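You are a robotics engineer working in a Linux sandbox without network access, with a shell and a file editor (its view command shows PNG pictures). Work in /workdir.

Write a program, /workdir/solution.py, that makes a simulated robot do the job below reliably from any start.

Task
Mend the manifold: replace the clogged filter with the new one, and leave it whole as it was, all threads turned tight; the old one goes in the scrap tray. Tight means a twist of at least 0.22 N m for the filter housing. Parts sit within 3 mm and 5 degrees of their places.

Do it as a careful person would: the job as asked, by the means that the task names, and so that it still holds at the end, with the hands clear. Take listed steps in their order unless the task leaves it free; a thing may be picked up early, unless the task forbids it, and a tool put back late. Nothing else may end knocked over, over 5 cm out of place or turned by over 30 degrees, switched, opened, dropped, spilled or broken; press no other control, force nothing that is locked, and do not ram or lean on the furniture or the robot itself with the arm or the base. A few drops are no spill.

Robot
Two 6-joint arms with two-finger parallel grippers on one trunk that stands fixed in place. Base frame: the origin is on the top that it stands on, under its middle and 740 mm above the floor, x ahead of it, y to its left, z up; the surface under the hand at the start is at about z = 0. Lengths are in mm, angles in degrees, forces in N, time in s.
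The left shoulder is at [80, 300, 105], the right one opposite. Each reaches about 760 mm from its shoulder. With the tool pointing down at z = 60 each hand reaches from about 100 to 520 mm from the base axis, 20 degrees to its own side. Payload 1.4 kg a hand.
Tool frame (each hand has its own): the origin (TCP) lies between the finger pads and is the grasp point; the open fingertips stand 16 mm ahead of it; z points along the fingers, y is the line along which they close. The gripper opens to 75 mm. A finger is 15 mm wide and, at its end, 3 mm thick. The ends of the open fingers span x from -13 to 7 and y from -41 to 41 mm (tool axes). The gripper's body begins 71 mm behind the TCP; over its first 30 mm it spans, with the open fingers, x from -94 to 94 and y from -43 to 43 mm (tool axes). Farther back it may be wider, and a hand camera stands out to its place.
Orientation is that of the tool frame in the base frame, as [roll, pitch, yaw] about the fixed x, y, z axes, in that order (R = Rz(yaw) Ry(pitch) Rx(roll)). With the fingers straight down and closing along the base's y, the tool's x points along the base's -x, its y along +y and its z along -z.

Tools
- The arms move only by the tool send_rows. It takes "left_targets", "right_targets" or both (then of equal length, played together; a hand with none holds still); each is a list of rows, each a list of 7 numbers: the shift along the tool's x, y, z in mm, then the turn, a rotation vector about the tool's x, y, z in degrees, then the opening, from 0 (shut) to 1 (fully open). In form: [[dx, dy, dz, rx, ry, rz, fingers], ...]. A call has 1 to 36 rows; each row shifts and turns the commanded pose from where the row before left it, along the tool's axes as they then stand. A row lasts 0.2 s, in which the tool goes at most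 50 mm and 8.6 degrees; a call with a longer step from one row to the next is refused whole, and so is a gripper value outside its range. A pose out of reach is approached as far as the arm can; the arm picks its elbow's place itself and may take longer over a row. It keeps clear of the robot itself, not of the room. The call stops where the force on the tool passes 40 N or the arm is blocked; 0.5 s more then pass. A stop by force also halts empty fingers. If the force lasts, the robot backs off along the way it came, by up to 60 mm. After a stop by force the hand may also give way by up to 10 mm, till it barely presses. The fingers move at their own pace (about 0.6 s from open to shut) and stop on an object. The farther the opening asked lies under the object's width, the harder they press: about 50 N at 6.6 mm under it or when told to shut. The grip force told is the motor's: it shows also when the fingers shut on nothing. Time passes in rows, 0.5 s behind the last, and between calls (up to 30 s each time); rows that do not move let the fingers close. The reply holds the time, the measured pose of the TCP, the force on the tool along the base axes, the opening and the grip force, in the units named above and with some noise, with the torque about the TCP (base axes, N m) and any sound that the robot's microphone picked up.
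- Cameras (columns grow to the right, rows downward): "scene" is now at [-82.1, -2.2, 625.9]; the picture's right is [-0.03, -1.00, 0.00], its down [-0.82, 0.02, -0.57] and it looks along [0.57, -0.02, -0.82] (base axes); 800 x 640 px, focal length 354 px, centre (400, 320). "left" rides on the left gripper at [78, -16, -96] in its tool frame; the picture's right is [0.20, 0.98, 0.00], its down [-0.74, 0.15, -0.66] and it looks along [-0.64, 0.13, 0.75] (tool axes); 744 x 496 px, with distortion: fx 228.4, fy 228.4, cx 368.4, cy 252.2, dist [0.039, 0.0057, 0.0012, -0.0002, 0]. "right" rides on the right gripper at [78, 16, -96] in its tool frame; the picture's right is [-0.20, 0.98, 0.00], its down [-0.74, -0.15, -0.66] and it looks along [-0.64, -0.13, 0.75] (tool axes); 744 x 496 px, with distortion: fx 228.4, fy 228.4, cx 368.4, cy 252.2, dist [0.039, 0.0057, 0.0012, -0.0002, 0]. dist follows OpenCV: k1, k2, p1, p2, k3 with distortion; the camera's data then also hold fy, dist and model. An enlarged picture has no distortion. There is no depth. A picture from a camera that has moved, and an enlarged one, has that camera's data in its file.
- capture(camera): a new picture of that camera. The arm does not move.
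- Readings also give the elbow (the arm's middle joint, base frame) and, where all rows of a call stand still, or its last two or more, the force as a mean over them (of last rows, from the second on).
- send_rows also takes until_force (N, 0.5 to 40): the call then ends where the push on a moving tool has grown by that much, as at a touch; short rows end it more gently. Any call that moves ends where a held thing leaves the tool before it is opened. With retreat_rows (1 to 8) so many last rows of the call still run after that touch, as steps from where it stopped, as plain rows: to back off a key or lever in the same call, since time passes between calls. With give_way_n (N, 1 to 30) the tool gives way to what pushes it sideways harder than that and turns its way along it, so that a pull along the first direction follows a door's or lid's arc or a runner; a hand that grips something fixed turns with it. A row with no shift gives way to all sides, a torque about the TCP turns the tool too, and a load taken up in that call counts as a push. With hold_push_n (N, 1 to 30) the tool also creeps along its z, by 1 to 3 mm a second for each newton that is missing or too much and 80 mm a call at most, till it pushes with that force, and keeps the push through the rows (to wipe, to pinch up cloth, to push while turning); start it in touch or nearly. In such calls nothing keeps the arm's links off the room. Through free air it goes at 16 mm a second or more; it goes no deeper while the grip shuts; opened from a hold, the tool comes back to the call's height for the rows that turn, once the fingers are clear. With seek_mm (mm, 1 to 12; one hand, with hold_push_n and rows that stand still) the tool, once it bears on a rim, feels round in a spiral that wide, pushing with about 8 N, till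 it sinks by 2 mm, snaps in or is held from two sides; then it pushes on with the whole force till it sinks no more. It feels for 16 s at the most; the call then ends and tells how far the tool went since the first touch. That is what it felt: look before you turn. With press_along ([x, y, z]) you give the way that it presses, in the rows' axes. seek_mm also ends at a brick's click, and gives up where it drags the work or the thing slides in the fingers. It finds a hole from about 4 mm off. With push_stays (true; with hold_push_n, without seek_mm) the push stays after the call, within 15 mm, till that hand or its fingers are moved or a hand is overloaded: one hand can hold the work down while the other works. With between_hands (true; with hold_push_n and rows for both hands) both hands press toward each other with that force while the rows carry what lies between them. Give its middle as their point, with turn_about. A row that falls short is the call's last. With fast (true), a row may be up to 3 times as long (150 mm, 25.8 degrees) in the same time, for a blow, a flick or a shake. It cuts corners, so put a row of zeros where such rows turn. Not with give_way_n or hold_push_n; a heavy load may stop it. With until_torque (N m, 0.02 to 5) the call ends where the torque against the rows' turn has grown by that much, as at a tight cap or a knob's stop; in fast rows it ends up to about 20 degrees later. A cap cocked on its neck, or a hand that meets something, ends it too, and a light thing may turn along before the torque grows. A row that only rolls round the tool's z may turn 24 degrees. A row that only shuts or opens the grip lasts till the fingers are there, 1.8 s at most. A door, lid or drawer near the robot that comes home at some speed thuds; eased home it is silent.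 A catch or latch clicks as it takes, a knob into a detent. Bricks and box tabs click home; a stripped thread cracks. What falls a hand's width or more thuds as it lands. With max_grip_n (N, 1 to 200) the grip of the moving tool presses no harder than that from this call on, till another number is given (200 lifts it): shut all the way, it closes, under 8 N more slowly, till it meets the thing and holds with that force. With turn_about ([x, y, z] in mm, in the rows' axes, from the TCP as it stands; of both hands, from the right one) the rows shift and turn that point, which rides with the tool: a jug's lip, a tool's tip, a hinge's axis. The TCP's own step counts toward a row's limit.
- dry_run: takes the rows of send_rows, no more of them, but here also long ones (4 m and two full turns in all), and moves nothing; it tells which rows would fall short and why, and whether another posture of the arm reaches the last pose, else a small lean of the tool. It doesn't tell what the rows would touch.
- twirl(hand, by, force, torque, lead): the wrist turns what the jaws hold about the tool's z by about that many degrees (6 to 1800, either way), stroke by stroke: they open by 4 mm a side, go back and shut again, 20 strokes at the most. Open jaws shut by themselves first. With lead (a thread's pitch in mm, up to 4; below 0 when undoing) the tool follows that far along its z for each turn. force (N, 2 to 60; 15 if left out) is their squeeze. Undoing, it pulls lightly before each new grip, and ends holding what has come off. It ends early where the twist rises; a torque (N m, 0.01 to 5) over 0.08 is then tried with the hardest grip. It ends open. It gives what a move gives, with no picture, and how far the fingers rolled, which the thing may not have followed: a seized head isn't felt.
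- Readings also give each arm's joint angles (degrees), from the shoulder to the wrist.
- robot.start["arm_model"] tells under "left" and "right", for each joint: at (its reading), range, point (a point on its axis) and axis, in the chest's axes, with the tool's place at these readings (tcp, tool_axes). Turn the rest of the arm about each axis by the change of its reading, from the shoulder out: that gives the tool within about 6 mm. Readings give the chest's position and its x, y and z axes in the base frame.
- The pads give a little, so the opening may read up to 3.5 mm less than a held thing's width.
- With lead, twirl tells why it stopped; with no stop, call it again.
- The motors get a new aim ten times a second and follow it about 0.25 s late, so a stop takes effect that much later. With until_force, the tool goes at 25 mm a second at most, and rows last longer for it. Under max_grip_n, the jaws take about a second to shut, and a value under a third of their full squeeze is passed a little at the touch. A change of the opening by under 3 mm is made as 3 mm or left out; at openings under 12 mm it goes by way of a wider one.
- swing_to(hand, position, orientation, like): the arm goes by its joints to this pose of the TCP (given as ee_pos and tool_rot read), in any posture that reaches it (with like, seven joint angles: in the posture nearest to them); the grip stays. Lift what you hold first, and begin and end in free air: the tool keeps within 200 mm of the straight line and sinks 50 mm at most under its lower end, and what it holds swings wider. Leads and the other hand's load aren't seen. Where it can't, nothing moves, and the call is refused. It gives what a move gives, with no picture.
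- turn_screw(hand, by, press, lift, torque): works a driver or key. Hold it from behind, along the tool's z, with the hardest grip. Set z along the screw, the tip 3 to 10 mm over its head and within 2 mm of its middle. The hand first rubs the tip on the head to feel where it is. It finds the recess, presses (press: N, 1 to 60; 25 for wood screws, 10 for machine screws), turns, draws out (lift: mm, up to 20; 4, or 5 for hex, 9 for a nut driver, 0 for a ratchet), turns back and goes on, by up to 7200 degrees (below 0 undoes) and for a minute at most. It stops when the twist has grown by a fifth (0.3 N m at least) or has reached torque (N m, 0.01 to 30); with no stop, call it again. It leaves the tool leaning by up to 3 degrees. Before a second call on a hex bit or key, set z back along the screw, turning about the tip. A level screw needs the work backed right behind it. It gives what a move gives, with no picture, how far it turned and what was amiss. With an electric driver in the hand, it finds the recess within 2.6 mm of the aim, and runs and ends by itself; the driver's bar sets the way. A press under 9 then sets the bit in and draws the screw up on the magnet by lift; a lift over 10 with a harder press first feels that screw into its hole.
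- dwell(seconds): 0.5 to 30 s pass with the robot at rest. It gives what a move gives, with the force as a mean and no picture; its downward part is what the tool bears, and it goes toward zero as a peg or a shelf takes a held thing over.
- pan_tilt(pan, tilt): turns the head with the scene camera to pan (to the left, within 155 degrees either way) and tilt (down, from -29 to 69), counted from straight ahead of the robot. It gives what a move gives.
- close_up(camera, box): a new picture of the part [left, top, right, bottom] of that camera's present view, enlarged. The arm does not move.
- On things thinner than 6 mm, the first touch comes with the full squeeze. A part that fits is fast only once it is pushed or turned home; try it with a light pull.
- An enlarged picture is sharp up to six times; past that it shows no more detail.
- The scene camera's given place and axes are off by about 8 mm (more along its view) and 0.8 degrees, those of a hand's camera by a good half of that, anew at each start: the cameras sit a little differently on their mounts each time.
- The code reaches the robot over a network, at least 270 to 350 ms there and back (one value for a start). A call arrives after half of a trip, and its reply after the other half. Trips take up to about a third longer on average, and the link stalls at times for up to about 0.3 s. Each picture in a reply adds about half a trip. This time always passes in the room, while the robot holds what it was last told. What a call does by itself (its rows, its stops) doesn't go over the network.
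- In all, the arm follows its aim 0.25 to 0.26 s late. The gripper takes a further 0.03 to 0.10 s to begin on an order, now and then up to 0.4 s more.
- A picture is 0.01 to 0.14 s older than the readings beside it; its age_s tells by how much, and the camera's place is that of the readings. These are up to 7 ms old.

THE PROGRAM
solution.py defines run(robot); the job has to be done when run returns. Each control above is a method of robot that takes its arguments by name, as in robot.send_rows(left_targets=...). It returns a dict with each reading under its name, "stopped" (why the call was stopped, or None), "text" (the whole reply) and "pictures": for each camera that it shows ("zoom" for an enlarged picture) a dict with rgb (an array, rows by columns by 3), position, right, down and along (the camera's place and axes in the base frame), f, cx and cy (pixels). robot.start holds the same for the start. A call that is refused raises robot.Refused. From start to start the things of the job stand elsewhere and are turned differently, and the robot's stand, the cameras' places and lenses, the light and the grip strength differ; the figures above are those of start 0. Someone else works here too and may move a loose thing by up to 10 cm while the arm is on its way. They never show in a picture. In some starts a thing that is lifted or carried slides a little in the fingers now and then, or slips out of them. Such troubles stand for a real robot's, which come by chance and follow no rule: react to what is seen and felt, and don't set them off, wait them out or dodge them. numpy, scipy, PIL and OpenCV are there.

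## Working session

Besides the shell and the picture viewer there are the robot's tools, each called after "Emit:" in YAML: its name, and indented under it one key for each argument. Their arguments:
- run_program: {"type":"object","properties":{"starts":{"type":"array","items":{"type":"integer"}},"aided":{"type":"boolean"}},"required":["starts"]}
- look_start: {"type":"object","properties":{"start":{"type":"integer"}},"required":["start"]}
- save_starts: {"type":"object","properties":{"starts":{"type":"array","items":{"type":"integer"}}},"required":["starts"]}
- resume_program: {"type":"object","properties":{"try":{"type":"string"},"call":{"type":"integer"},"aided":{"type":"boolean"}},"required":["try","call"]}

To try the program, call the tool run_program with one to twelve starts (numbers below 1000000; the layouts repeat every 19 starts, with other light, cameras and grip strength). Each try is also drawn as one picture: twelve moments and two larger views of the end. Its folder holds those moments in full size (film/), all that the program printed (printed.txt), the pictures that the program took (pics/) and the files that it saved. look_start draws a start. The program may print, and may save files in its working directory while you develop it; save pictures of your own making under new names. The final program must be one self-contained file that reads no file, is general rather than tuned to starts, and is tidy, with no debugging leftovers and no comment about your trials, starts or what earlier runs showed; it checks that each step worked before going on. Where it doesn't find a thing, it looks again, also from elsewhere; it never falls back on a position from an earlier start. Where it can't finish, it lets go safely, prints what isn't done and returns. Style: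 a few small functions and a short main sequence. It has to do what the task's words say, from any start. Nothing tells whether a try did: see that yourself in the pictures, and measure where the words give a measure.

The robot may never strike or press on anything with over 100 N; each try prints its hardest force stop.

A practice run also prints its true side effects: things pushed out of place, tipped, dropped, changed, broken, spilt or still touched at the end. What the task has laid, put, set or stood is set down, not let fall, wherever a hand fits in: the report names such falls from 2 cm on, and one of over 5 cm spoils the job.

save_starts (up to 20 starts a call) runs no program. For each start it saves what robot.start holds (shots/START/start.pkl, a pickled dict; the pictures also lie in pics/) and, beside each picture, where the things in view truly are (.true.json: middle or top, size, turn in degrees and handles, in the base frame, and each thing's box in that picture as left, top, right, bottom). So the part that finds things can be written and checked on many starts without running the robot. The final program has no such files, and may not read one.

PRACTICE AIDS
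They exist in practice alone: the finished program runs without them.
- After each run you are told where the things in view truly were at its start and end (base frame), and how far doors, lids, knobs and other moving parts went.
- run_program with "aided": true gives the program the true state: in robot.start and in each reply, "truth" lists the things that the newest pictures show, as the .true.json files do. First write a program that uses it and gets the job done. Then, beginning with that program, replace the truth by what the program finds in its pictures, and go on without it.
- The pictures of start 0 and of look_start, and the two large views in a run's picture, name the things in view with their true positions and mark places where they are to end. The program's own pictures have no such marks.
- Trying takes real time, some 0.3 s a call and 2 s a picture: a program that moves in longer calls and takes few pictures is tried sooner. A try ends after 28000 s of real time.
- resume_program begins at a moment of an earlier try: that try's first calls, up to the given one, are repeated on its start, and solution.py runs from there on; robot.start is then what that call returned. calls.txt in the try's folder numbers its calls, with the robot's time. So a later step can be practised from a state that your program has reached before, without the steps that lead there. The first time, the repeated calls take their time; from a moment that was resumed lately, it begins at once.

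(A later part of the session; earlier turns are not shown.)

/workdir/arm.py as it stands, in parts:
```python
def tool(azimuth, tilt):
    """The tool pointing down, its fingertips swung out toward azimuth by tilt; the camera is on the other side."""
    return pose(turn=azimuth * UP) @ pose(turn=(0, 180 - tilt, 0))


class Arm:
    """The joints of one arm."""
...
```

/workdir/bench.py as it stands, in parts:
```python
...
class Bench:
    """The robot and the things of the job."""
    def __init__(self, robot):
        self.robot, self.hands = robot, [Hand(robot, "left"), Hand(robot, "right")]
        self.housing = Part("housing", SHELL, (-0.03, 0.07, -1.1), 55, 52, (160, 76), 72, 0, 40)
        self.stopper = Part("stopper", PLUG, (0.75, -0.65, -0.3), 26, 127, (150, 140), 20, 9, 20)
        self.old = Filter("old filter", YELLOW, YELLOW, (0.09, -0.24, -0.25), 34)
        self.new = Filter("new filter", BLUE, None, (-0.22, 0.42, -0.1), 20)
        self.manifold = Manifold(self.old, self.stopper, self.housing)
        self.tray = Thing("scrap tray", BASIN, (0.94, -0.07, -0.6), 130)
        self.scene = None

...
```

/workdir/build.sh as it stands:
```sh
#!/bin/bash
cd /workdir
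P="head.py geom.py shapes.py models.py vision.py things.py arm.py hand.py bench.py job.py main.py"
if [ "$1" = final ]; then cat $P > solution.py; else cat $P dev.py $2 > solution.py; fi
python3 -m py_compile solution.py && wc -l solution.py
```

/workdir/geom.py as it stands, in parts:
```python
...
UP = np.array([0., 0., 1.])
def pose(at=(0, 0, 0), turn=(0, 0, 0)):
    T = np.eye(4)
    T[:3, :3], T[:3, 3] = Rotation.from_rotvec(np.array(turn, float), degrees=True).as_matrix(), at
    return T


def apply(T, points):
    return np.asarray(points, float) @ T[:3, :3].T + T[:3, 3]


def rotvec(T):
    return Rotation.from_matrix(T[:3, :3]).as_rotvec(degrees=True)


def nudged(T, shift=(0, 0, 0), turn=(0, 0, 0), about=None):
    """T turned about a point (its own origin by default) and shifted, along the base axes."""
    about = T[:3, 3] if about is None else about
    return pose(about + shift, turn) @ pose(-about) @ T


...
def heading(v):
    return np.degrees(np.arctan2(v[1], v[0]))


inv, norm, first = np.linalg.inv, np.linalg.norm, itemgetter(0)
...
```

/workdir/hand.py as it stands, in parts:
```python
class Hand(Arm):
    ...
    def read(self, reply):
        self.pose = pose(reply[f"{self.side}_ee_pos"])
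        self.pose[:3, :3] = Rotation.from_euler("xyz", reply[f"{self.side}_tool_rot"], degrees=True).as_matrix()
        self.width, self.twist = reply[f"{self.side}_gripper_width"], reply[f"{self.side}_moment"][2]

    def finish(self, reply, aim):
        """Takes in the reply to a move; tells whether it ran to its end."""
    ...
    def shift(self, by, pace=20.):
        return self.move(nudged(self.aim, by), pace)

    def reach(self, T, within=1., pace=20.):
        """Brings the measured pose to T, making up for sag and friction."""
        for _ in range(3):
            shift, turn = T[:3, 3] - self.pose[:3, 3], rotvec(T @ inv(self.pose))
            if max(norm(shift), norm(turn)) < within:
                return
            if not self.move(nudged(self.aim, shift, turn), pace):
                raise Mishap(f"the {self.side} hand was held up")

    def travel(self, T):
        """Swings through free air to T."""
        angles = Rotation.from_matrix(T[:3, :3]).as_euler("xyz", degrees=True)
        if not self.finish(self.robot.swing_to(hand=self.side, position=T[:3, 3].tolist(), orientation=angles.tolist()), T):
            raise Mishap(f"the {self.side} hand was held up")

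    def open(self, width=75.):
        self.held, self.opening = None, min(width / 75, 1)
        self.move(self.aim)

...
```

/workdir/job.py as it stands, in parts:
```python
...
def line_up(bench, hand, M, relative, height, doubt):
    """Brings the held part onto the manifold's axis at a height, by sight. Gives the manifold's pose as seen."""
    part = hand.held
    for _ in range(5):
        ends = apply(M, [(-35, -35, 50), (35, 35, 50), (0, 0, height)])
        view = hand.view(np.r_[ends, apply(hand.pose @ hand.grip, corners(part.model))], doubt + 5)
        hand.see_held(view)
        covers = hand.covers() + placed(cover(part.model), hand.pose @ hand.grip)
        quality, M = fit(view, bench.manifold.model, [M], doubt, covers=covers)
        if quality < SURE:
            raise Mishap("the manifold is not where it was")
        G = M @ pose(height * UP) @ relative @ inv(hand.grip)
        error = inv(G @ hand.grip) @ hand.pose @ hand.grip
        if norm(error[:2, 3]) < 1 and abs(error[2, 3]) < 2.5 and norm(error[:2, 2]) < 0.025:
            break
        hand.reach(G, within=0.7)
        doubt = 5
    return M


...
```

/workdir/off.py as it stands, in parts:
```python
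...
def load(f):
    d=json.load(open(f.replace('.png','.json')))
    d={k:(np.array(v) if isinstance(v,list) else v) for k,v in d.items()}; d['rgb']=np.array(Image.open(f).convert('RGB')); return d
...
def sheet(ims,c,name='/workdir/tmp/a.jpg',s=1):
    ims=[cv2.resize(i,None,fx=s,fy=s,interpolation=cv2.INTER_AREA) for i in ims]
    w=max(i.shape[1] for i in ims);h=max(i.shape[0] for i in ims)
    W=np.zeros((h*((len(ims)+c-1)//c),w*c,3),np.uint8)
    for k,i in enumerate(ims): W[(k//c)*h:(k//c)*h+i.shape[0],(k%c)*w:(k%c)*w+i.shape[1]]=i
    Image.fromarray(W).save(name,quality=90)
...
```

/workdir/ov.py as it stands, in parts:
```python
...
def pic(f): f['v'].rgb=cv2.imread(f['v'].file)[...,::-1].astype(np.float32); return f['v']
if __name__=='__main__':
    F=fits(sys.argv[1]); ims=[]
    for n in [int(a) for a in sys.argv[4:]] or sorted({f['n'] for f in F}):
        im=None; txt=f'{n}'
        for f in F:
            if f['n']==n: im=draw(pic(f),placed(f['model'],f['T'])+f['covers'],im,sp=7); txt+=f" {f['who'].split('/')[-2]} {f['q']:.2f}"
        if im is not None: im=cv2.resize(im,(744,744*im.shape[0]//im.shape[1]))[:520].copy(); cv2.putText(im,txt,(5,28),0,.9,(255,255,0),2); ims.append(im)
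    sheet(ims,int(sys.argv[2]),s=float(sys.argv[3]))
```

Emit:
run_program:
  starts: [13,5,8]
  aided: true

```text
start 13: the program ran to its end; ended at 77 s after 70 calls; force stops 0; side effects: none; picture: runs/016_start13/film.png
truly, at the start (base frame, mm): sprayer manifold middle [327.0, -41.0, 61.0], turned -66.0 degrees; new filter middle [362.0, -258.0, 44.0], turned -49.0 degrees; filter housing middle [327.0, -41.0, 104.0], turned -66.0 degrees; scrap tray inside top [340.0, 256.0, 4.0], turned -79.0 degrees; scrap tray middle [340.0, 256.0, 15.0], turned -79.0 degrees; sprayer parts board middle [325.0, -274.0, 12.0], turned -101.0 degrees; sprayer leaflet middle [590.0, 45.0, 133.0], turned -88.0 degrees
truly, at the end (base frame, mm): sprayer manifold middle [327.0, -41.0, 61.0], turned -66.0 degrees; new filter middle [362.0, -258.0, 44.0], turned -49.0 degrees; filter housing middle [327.0, -41.0, 104.0], turned -66.0 degrees; scrap tray inside top [340.0, 256.0, 4.0], turned -79.0 degrees; sprayer parts board middle [325.0, -274.0, 12.0], turned -101.0 degrees; scrap tray middle [340.0, 256.0, 15.0], turned -79.0 degrees

start 5: the program ran to its end; ended at 76 s after 70 calls; force stops 0; side effects: none; picture: runs/016_start5/film.png
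truly, at the start (base frame, mm): sprayer manifold middle [154.0, -64.0, 61.0], turned -65.0 degrees; new filter middle [293.0, -298.0, 44.0], turned 149.0 degrees; filter housing middle [154.0, -64.0, 104.0], turned -65.0 degrees; scrap tray inside top [260.0, 144.0, 4.0], turned -82.0 degrees; sprayer parts board middle [295.0, -353.0, 12.0], turned -97.0 degrees; scrap tray middle [260.0, 144.0, 15.0], turned -82.0 degrees; sprayer leaflet middle [494.0, 22.0, 133.0], turned -87.0 degrees
truly, at the end (base frame, mm): sprayer manifold middle [154.0, -64.0, 61.0], turned -65.0 degrees; new filter middle [293.0, -298.0, 44.0], turned 149.0 degrees; filter housing middle [154.0, -64.0, 104.0], turned -65.0 degrees; scrap tray inside top [260.0, 144.0, 4.0], turned -82.0 degrees; sprayer parts board middle [295.0, -353.0, 12.0], turned -97.0 degrees; scrap tray middle [260.0, 144.0, 15.0], turned -82.0 degrees

start 8: the program ran to its end; ended at 74 s after 70 calls; force stops 0; side effects: none; picture: runs/016_start8/film.png
truly, at the start (base frame, mm): sprayer manifold middle [188.0, -11.0, 61.0], turned -114.0 degrees; new filter middle [425.0, -247.0, 13.0], turned -94.0 degrees; filter housing middle [188.0, -11.0, 104.0], turned -114.0 degrees; scrap tray inside top [374.0, 225.0, 4.0], turned -68.0 degrees; scrap tray middle [374.0, 225.0, 15.0], turned -68.0 degrees; sprayer parts board middle [279.0, -285.0, 12.0], turned -93.0 degrees; sprayer leaflet middle [587.0, 4.0, 133.0], turned -93.0 degrees
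truly, at the end (base frame, mm): sprayer manifold middle [188.0, -11.0, 61.0], turned -114.0 degrees; new filter middle [425.0, -247.0, 13.0], turned -94.0 degrees; filter housing middle [188.0, -11.0, 104.0], turned -114.0 degrees; scrap tray inside top [374.0, 225.0, 4.0], turned -68.0 degrees; sprayer parts board middle [279.0, -285.0, 12.0], turned -93.0 degrees; scrap tray middle [374.0, 225.0, 15.0], turned -68.0 degrees
```

```bash
cd /workdir; mkdir -p data/016; for s in 13 5 8; do cp runs/016_start$s/fr.pkl data/016/fr$s.pkl; done
cat > t12.py <<'EOF'
from off import *
import matplotlib; matplotlib.use('Agg'); import matplotlib.pyplot as plt
def joints(self,T):
    turns = np.array([heading(T[:3, 3] - self.base), 0, 0, 0, 0, 0])
    for _ in range(40):
        M, lines = np.eye(4), []
        for axis, point, turn in zip(self.axes, self.points, turns):
            lines.append((M[:3, :3] @ axis, apply(M, point)))
            M = M @ nudged(np.eye(4), turn=turn * axis, about=point)
        M = M @ self.tool
        gap = np.r_[T[:3, 3] - M[:3, 3], 3 * rotvec(T @ inv(M))]
        if norm(gap) < 1e-3: return turns
        rates = np.array([np.r_[np.radians(np.cross(a, M[:3, 3] - p)), 3 * a] for a, p in lines])
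        step = np.linalg.solve(rates @ rates.T + 0.05 * np.eye(6), rates @ gap)
        turns += step * min(1, 35 / np.abs(step).max())
fig,ax=plt.subplots(3,6,figsize=(18,9))
for r,s in enumerate((13,5,8)):
    D,st=pickle.load(open(f'data/016/fr{s}.pkl','rb'))
    for side in ('left','right'):
        A=Arm(st,side); X=np.array([[joints(A,T) for T in d[1:]] for d in D if d[0]==side])
        dq=X[:,2]-X[:,0]; sp=X[:,3]-X[:,2]
        for j in range(6): ax[r,j].plot(dq[:,j],sp[:,j],'.'); ax[r,j].grid(True)
plt.tight_layout(); plt.savefig('tmp/a.png',dpi=80)
EOF
python3 t12.py
```

```text
Traceback (most recent call last):
  File "/workdir/t12.py", line 2, in <module>
    import matplotlib; matplotlib.use('Agg'); import matplotlib.pyplot as plt
    ^^^^^^^^^^^^^^^^^
ModuleNotFoundError: No module named 'matplotlib'
```

View /workdir/tmp/a.png

```text
The path /workdir/tmp/a.png does not exist. Please provide a valid path.
```

```bash
cd /workdir; cat > plot.py <<'EOF'
import numpy as np, cv2
def panel(series,xr,yr,w=260,h=220,title=''):
    im=np.full((h,w,3),255,np.uint8); f=lambda x,y:(int((x-xr[0])/(xr[1]-xr[0])*w),int(h-(y-yr[0])/(yr[1]-yr[0])*h))
    cv2.line(im,f(xr[0],0),f(xr[1],0),(180,180,180)); cv2.line(im,f(0,yr[0]),f(0,yr[1]),(180,180,180)); cv2.rectangle(im,(0,0),(w-1,h-1),(0,0,0))
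    for (x,y),c in zip(series,[(255,0,0),(0,0,255),(0,150,0),(200,120,0)]):
        for a,b in zip(x,y): cv2.circle(im,f(a,b),2,c,-1)
    cv2.putText(im,f'{title} x{xr} y{yr}',(3,12),0,.36,(0,0,0)); return im
EOF
python3 - <<'EOF'
s=open('/workdir/t12.py').read()
s=s.replace("import matplotlib; matplotlib.use('Agg'); import matplotlib.pyplot as plt","from plot import panel")
s=s[:s.index('fig,ax')]+'''ims=[]
if __name__=='__main__':
  for r,s in enumerate((13,5,8)):
    D,st=pickle.load(open(f'data/016/fr{s}.pkl','rb')); S=[[] for j in range(6)]
    for side in ('left','right'):
        A=Arm(st,side); X=np.array([[joints(A,T) for T in d[1:]] for d in D if d[0]==side])
        dq=X[:,2]-X[:,0]; sp=X[:,3]-X[:,2]
        for j in range(6): S[j].append((dq[:,j],sp[:,j]))
    ims+=[panel(S[j],(-4,4),(-1.5,1.5),title=f'{s} j{j}') for j in range(6)]
  sheet(ims,6)
'''
open('/workdir/t12.py','w').write(s)
EOF
python3 t12.py
```

```text
(no output)
```

View /workdir/tmp/a.jpg

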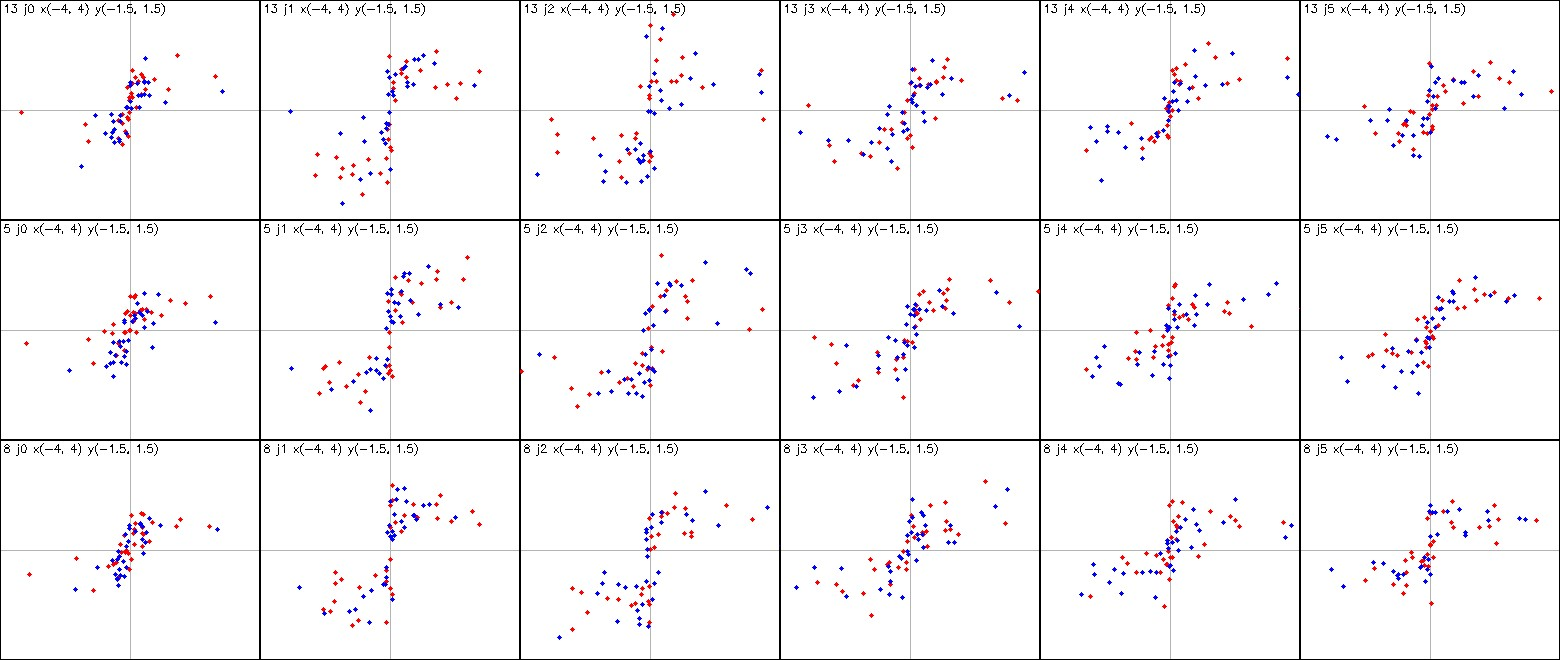

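```bash
cd /workdir; cat > e7.py <<'EOF'

def path(hand, aims):
    rows, A = [], hand.aim
    for B in aims:
        d = inv(A) @ B; rows.append([*d[:3, 3], *rotvec(d), hand.opening]); A = B
    hand.finish(hand.robot.send_rows(**{f"{hand.side}_targets": np.array(rows).tolist()}), A)

def jac(self, T):
    turns = np.array([heading(T[:3, 3] - self.base), 0, 0, 0, 0, 0])
    for _ in range(40):
        M, lines = np.eye(4), []
        for axis, point, turn in zip(self.axes, self.points, turns):
            lines.append((M[:3, :3] @ axis, apply(M, point)))
            M = M @ nudged(np.eye(4), turn=turn * axis, about=point)
        M = M @ self.tool
        gap = np.r_[T[:3, 3] - M[:3, 3], 3 * rotvec(T @ inv(M))]
        rates = np.array([np.r_[np.radians(np.cross(a, M[:3, 3] - p)), 3 * a] for a, p in lines])
        if norm(gap) < .1: return (rates / [1, 1, 1, 3, 3, 3]).T
        step = np.linalg.solve(rates @ rates.T + 0.05 * np.eye(6), rates @ gap)
        turns += step * min(1, 35 / np.abs(step).max())

def diff(A, B): return np.r_[A[:3, 3] - B[:3, 3], rotvec(A @ inv(B))]

def run(robot):
    rng = np.random.default_rng(1); D = []
    bench = Bench(robot); band = np.array([.3, .6, .6, .45, .45, .4])
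    for hand in bench.hands:
        k = np.sign(hand.base[1])
        P = pose((330, 200 * k, 200)) @ tool(-30 * k, 30) if k > 0 else pose((420, 150*k, 180)) @ tool(-10 * k, 30)
        hand.travel(P)
        for i in range(15):
            mode = i % 5
            T = nudged(P, rng.normal(size=3) * 4, rng.normal(size=3) * 1); E = []; sg = None
            for it in range(4):
                e = diff(T, hand.pose); A = nudged(hand.aim, e[:3], e[3:])
                if mode == 0: path(hand, [A])
                if mode == 1: H = nudged(A, 10 * UP); path(hand, [H, H, nudged(A, 5 * UP), A, A])
                if mode == 2: H = nudged(A, (0, 5, 10), (1, 0, 1.5)); path(hand, [H, H, nudged(A, (0, 2.5, 5), (.5, 0, .75)), A, A])
                if mode == 3:
                    J = jac(hand, T); eq = np.linalg.solve(J, e); s = np.linalg.solve(J, diff(hand.aim, hand.pose))
                    want = band * np.sign(eq); add = np.where((want - s) * eq > 0, (want - s) * np.minimum(np.abs(eq) / .25, 1), 0)
                    x = J @ (eq + add); path(hand, [nudged(hand.aim, x[:3], x[3:])] * 2)
                if mode == 4: path(hand, [A] * 4)
                E.append(diff(hand.pose, T))
            hand.shift(-12 * UP, pace=6); E.append(diff(hand.pose, nudged(T, -12 * UP)))
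            D.append((hand.side, mode, np.array(E)))
        hand.travel(hand.home)
    import pickle
    pickle.dump(D, open('fr.pkl', 'wb'))
EOF
cat head.py geom.py shapes.py models.py vision.py things.py arm.py hand.py bench.py job.py e7.py > solution.py
```

```text
(no output)
```

Emit:
run_program:
  starts: [13,5]
  aided: true

```text
start 13: the program ran to its end; ended at 233 s after 154 calls; force stops 0; side effects: none; picture: runs/017_start13/film.png
truly, at the start (base frame, mm): sprayer manifold middle [327.0, -41.0, 61.0], turned -66.0 degrees; new filter middle [362.0, -258.0, 44.0], turned -49.0 degrees; filter housing middle [327.0, -41.0, 104.0], turned -66.0 degrees; scrap tray inside top [340.0, 256.0, 4.0], turned -79.0 degrees; scrap tray middle [340.0, 256.0, 15.0], turned -79.0 degrees; sprayer parts board middle [325.0, -274.0, 12.0], turned -101.0 degrees; sprayer leaflet middle [590.0, 45.0, 133.0], turned -88.0 degrees
truly, at the end (base frame, mm): sprayer manifold middle [327.0, -41.0, 61.0], turned -66.0 degrees; new filter middle [362.0, -258.0, 44.0], turned -49.0 degrees; filter housing middle [327.0, -41.0, 104.0], turned -66.0 degrees; scrap tray inside top [340.0, 256.0, 4.0], turned -79.0 degrees; sprayer parts board middle [325.0, -274.0, 12.0], turned -101.0 degrees; scrap tray middle [340.0, 256.0, 15.0], turned -79.0 degrees

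start 5: the program ran to its end; ended at 234 s after 154 calls; force stops 0; side effects: none; picture: runs/017_start5/film.png
truly, at the start (base frame, mm): sprayer manifold middle [154.0, -64.0, 61.0], turned -65.0 degrees; new filter middle [293.0, -298.0, 44.0], turned 149.0 degrees; filter housing middle [154.0, -64.0, 104.0], turned -65.0 degrees; scrap tray inside top [260.0, 144.0, 4.0], turned -82.0 degrees; sprayer parts board middle [295.0, -353.0, 12.0], turned -97.0 degrees; scrap tray middle [260.0, 144.0, 15.0], turned -82.0 degrees; sprayer leaflet middle [494.0, 22.0, 133.0], turned -87.0 degrees
truly, at the end (base frame, mm): sprayer manifold middle [154.0, -64.0, 61.0], turned -65.0 degrees; new filter middle [293.0, -298.0, 44.0], turned 149.0 degrees; filter housing middle [154.0, -64.0, 104.0], turned -65.0 degrees; scrap tray inside top [260.0, 144.0, 4.0], turned -82.0 degrees; sprayer parts board middle [295.0, -353.0, 12.0], turned -97.0 degrees; scrap tray middle [260.0, 144.0, 15.0], turned -82.0 degrees
```

```bash
cd /workdir; cat > t13.py <<'EOF'
import pickle,glob,sys,numpy as np
np.set_printoptions(precision=2,suppress=True,linewidth=200)
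D=[d for f in glob.glob(f'runs/{sys.argv[1]}_*/fr.pkl') for d in pickle.load(open(f,'rb'))]
for m in sorted({d[1] for d in D}):
    E=np.array([d[2] for d in D if d[1]==m])
    r=lambda x:np.sqrt((x**2).sum(-1).mean(0))
    print(m,len(E),'xy',r(E[...,:2]),'z',r(E[...,2:3]),'rot',r(E[...,3:]),'zmean',E[:,-1,2].mean())
EOF
python3 t13.py 017
```

```text
0 12 xy [2.52 1.01 0.89 0.72 1.19] z [3.31 1.41 0.98 0.8  2.54] rot [0.91 0.31 0.19 0.22 0.52] zmean 2.2476617176790583
1 12 xy [1.52 0.75 0.91 0.95 1.01] z [2.79 1.29 1.33 1.89 1.56] rot [0.83 0.36 0.33 0.32 0.33] zmean -0.8029032433591965
2 12 xy [1.72 0.65 0.9  0.72 0.95] z [2.93 1.64 2.13 2.13 2.75] rot [0.9  0.25 0.39 0.37 0.6 ] zmean -1.9686795554028294
3 12 xy [0.98 0.58 0.88 0.89 1.89] z [1.38 1.07 0.99 1.21 2.71] rot [0.3  0.33 0.27 0.28 0.54] zmean 0.6414290369446007
4 12 xy [1.83 1.09 0.98 0.76 1.2 ] z [3.11 1.64 0.91 0.88 3.02] rot [0.69 0.41 0.27 0.28 0.55] zmean 2.270601741511354
```

```bash
cd /workdir; sed -i 's/        for _ in range(3):\n            shift/XX/' hand.py; python3 - <<'EOF'
import re
s=open('hand.py').read()
s=s.replace('''def reach(self, T, within=1., pace=20.):
        """Brings the measured pose to T, making up for sag and friction."""
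        for _ in range(3):''','''def reach(self, T, within=1.2, pace=20.):
        """Brings the measured pose to T, making up for sag and friction."""
        for _ in range(6):''')
open('hand.py','w').write(s)
s=open('bench.py').read()
s=s.replace("127, (150, 140), 20, 9, 20)","127, (150, 140), 22, 9, 20)")
open('bench.py','w').write(s)
s=open('job.py').read()
s=s.replace("hand.reach(G, within=0.7)","hand.reach(G, within=1)")
open('job.py','w').write(s)
EOF
./build.sh dev
```

```text
880 solution.py
```

Emit:
run_program:
  starts: [13,0]
  aided: true

```text
start 13: the program ran to its end; ended at 238 s after 120 calls; force stops 0; side effects: none; picture: runs/018_start13/film.png
truly, at the start (base frame, mm): sprayer manifold middle [327.0, -41.0, 61.0], turned -66.0 degrees; new filter middle [362.0, -258.0, 44.0], turned -49.0 degrees; filter housing middle [327.0, -41.0, 104.0], turned -66.0 degrees; scrap tray inside top [340.0, 256.0, 4.0], turned -79.0 degrees; scrap tray middle [340.0, 256.0, 15.0], turned -79.0 degrees; sprayer parts board middle [325.0, -274.0, 12.0], turned -101.0 degrees; sprayer leaflet middle [590.0, 45.0, 133.0], turned -88.0 degrees
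truly, at the end (base frame, mm): sprayer manifold middle [328.0, -40.0, 61.0], turned -65.0 degrees; new filter middle [362.0, -258.0, 44.0], turned -49.0 degrees; filter housing middle [328.0, -40.0, 110.0], turned 0.0 degrees; scrap tray inside top [340.0, 256.0, 4.0], turned -79.0 degrees; sprayer parts board middle [325.0, -274.0, 12.0], turned -101.0 degrees; sprayer leaflet middle [590.0, 45.0, 133.0], turned -88.0 degrees; scrap tray middle [340.0, 256.0, 15.0], turned -79.0 degrees
EXC Mishap('the housing slipped out of the fingers') at call [120, 238.0]

start 0: the program ran to its end; ended at 244 s after 130 calls; force stops 0; side effects: spray bowl is still touched; picture: runs/018_start0/film.png
truly, at the start (base frame, mm): sprayer manifold middle [260.0, -93.0, 61.0], turned -114.0 degrees; new filter middle [286.0, -231.0, 44.0], turned -134.0 degrees; filter housing middle [260.0, -93.0, 104.0], turned -114.0 degrees; scrap tray inside top [282.0, 189.0, 4.0], turned -62.0 degrees; sprayer leaflet middle [503.0, -183.0, 133.0], turned -88.0 degrees; sprayer parts board middle [262.0, -326.0, 12.0], turned -80.0 degrees; scrap tray middle [282.0, 189.0, 15.0], turned -62.0 degrees
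truly, at the end (base frame, mm): sprayer manifold middle [259.0, -92.0, 61.0], turned -113.0 degrees; new filter middle [286.0, -231.0, 44.0], turned -134.0 degrees; filter housing middle [253.0, -91.0, 115.0], turned -51.0 degrees; scrap tray inside top [282.0, 189.0, 4.0], turned -62.0 degrees; sprayer parts board middle [262.0, -326.0, 12.0], turned -80.0 degrees; sprayer leaflet middle [503.0, -183.0, 133.0], turned -88.0 degrees; scrap tray middle [282.0, 189.0, 15.0], turned -62.0 degrees
EXC Mishap('the housing slipped out of the fingers') at call [130, 244.2]
```

```bash
cd /workdir; cat > lg.sh <<'EOF'
#!/bin/bash
# lg.sh RUN START from to  : compact log
f=$(ls -d /workdir/runs/$(printf %03d $1)_start$2)/log.txt
awk -v a=${3:-0} -v b=${4:-99999} '{ if (match($0,/^\[ *[0-9]+/)) {n=substr($0,2,RLENGTH-1)+0} if (n>=a && n<=b) print }' $f | sed -E 's#[a-z_/]*/([a-z_]+/[a-z_]+)/move#\1#; s#[a-z_/]*/([a-z_]+/[a-z_]+)/fit#\1#; s/  +/ /g; s/\[ /[/g; s/ \]/]/g; s/ scrtra[^ ]*//' | cut -c1-${W:-210}
EOF
chmod +x lg.sh; ./lg.sh 18 13 104 | grep -v '^ '; ./lg.sh 18 0 112 | grep -v '^ '
```

```text
[104 203.9] unscrew/reach l [327.4 -44.3 132.8] e [-1.4 -0.2 3.7] [0.1 -0.8 -0.1] F [-2.4 0.2 -0.4] M [0.04, -0.02, 0.01] w 74.9 
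[105 205.7] unscrew/shut_on l [326.5 -44.1 133.3] e [-2.3 0. 4.2] [0.1 -0.5 -0.3] F [-4.4 2.2 0.1] M [-0.18, -0.43, 0.07] w 48.5 
[106 209.0] take/unscrew l [329.9 -43.4 133.] e [1.1 0.7 3.9] [-0.3 -0.6 -1.6] F [-2.5 2.6 -0.5] M [0.37, -0.14, -0.08] w 48.2 
[107 210.4] unscrew/shift l [329.4 -43.6 133.6] e [0.6 0.5 -11.5] [0.4 0.2 -0.5] F [-0.2 3.1 -7.3] M [-0.02, -0.1, -0.07] w 48.2 
[108 211.5] unscrew/shift l [329.5 -43.9 133.3] e [0.7 0.2 4.2] [0.4 0. -0.5] F [1.1 -3.3 6.1] M [0.37, 0.17, 0.11] w 48.2 
[109 212.7] unscrew/open l [328.4 -42.4 128.9] e [-0.4 1.7 -0.2] [0.7 0.3 -0.6] F [1.9 -1. 1.4] M [0.04, 0.03, 0.01] w 74.9 
[110 216.0] unscrew/reach l [325.3 -44.3 136.8] e [-1.8 0.8 3.] [0.1 -0.7 -0.] F [-2.5 1.1 -1.5] M [-0.02, -0.02, 0.03] w 74.9 
[111 217.0] unscrew/reach l [326.6 -44.1 135.4] e [-1.9 0.2 4.8] [-0.2 -0.9 -0.1] F [-1.2 0.5 0.] M [0.01, -0.03, 0.07] w 74.9 
[112 219.5] unscrew/shut_on l [326. -43.5 134.3] e [-2.5 0.8 3.7] [-0.1 -0.5 -0.4] F [-2.8 1.2 -0.8] M [-0.07, -0.31, 0.02] w 49.2 
[113 222.7] take/unscrew l [328.5 -43.4 134.2] e [-0. 0.9 3.6] [-0.6 -0.1 -1.] F [-0.9 2.8 0.9] M [-0.03, 0.01, -0.05] w 49.2 
[114 224.2] unscrew/shift l [326.7 -41. 142.1] e [-1.8 3.3 -4.5] [0.3 0.6 -0.8] F [-1.6 2.1 -3.] M [-0.03, -0.01, 0.0] w 49.2 
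[115 225.2] unscrew/shift l [326.1 -40.6 141.5] e [-2.4 3.7 10.9] [-0.3 0.1 -0.8] F [1. 0.1 7.1] M [-0.01, 0.12, -0.02] w 49.2 
[116 226.4] unscrew/open l [327.8 -41.5 140.2] e [-0.7 2.8 9.6] [-0.4 -0.3 -0.5] F [1.4 -0.3 1.2] M [0.02, 0.05, -0.05] w 74.9 
[117 229.7] unscrew/reach l [325.5 -44.7 125.9] e [-1.9 1.5 1.9] [-0.1 -0.8 -0.1] F [-2.8 2.5 -2.] M [0.0, -0.04, 0.01] w 74.9 
[118 230.8] unscrew/reach l [326.9 -43.6 135.6] e [-1.7 1.4 3.8] [0. -1.1 -0.1] F [-3.1 2.1 -1.1] M [0.0, -0.05, 0.03] w 74.9 
[119 233.1] unscrew/shut_on l [326.6 -43.5 135.3] e [-2. 1.5 3.5] [-0.1 -0.6 -0.4] F [-2.5 2. -0.2] M [-0.03, -0.21, 0.02] w 48.5 
[120 238.0] take/unscrew l [372.6 -45.4 155.3] e [44. -0.4 23.5] [-3. -10. 4.4] F [0.1 0.4 0.4] M [-0.01, -0.03, 0.04] w 0.0 stopped in row 12 (left hand): the held thing left the tool; the commanded pose is no
[120 238.0] Traceback (most recent call last):
<run_path>.Mishap: the housing slipped out of the fingers

[112 209.2] unscrew/reach l [265.6 -85.7 123.6] e [-1.8 2.7 -8.] [1.3 0.8 0.1] F [0.4 -0.5 -0.8] M [0.02, -0.01, -0.02] w 75.0 
[113 210.2] unscrew/reach l [266.6 -87.7 127.2] e [-0.6 1.6 -8.6] [1.3 0.7 0.1] F [-0.6 0.7 0.1] M [-0.03, 0.01, 0.03] w 75.0 
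[114 212.1] unscrew/shut_on l [265.7 -87.1 129.] e [-1.5 2.2 -6.8] [1.3 0.9 0.3] F [3.5 -3.9 0.6] M [0.31, 0.41, -0.07] w 48.2 
[115 215.5] take/unscrew l [264.7 -84.7 128.5] e [-2.5 4.6 -7.3] [1.2 1.2 -0.8] F [0.6 -0.6 0.4] M [0.15, 0.09, -0.05] w 48.2 
[116 217.0] unscrew/shift l [264.5 -84.8 129.4] e [-2.7 4.5 -22.4] [2.3 2.4 0.8] F [-0.2 4.9 -8.2] M [-0.56, 0.01, 0.01] w 48.2 
[117 218.1] unscrew/shift l [264.4 -84.7 129.1] e [-2.8 4.6 -6.7] [1.7 1.6 0.4] F [1.6 -2.9 0.7] M [0.08, 0.11, 0.03] w 48.2 
[118 219.3] unscrew/open l [266.7 -89. 130.] e [-0.5 0.3 -5.8] [0.8 0.9 0.2] F [0.7 -0.5 1.4] M [0.02, 0.04, -0.01] w 75.0 
[119 222.7] unscrew/reach l [264.6 -86.1 135.2] e [-1.2 0.9 1.3] [0.1 -0.5 0.3] F [-2.7 2.7 -2.3] M [0.03, -0.06, 0.04] w 75.0 
[120 223.8] unscrew/reach l [264.5 -87.1 132.5] e [-2.1 0.4 5.7] [-0.5 -0.3 0.1] F [-1.5 2.8 -0.6] M [-0.04, -0.01, -0.01] w 75.0 
[121 224.8] unscrew/reach l [265.2 -87.5 128.7] e [-2.2 -0.4 6.2] [-0.5 -0.2 -0.2] F [-0.7 2.5 -1.4] M [0.0, 0.04, 0.0] w 75.0 
[122 226.7] unscrew/shut_on l [266.1 -87. 127.6] e [-1.3 0.1 5.1] [-0.4 -0.1 -0.1] F [0. 0.5 1.2] M [0.04, 0.15, -0.06] w 49.2 
[123 230.0] take/unscrew l [265.5 -82.9 126.8] e [-1.9 4.2 4.3] [0.2 -0.1 -0.8] F [0.3 1.8 1.1] M [0.04, 0.01, -0.06] w 49.2 
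[124 231.4] unscrew/shift l [265.1 -82.5 132.2] e [-2.3 4.6 -6.3] [1.3 0.5 -0.8] F [-1.5 3.1 -4.7] M [-0.03, -0.06, -0.03] w 49.2 
[125 232.5] unscrew/shift l [266. -84.5 125.8] e [-1.4 2.6 3.3] [0.8 -0.1 -0.8] F [1.4 -3.8 4.4] M [0.35, -0.01, 0.04] w 49.3 
[126 234.2] unscrew/open l [266. -84.3 125.7] e [-1.4 2.8 3.2] [0.9 -0.2 -0.9] F [-0.2 0.3 -0.4] M [0.03, 0.03, 0.02] w 75.0 
[127 237.6] unscrew/reach l [265. -88.9 127.3] e [-1.7 0.5 2.4] [-0. -0.5 0.3] F [-2.9 3.1 -1.4] M [0.04, -0.01, 0.06] w 75.0 
[128 239.4] unscrew/shut_on l [265.9 -88.8 127.2] e [-0.8 0.6 2.3] [0. -0.4 0.1] F [-2.9 3.2 0.3] M [-0.18, -0.33, 0.04] w 48.1 
[129 242.7] take/unscrew l [291.2 -91.9 129.7] e [24.5 -2.5 4.8] [-1.7 -4.7 1.4] F [5.8 2.6 -3.] M [-0.09, 0.21, -0.25] w 42.6 
[130 244.2] unscrew/shift l [282.5 -89.2 136.3] e [15.8 0.2 -4.6] [-0. -2.8 1.4] F [2.8 -0.8 -5.3] M [-0.04, -0.03, 0.0] w 41.0 
[130 244.2] Traceback (most recent call last):
<run_path>.Mishap: the housing slipped out of the fingers
```

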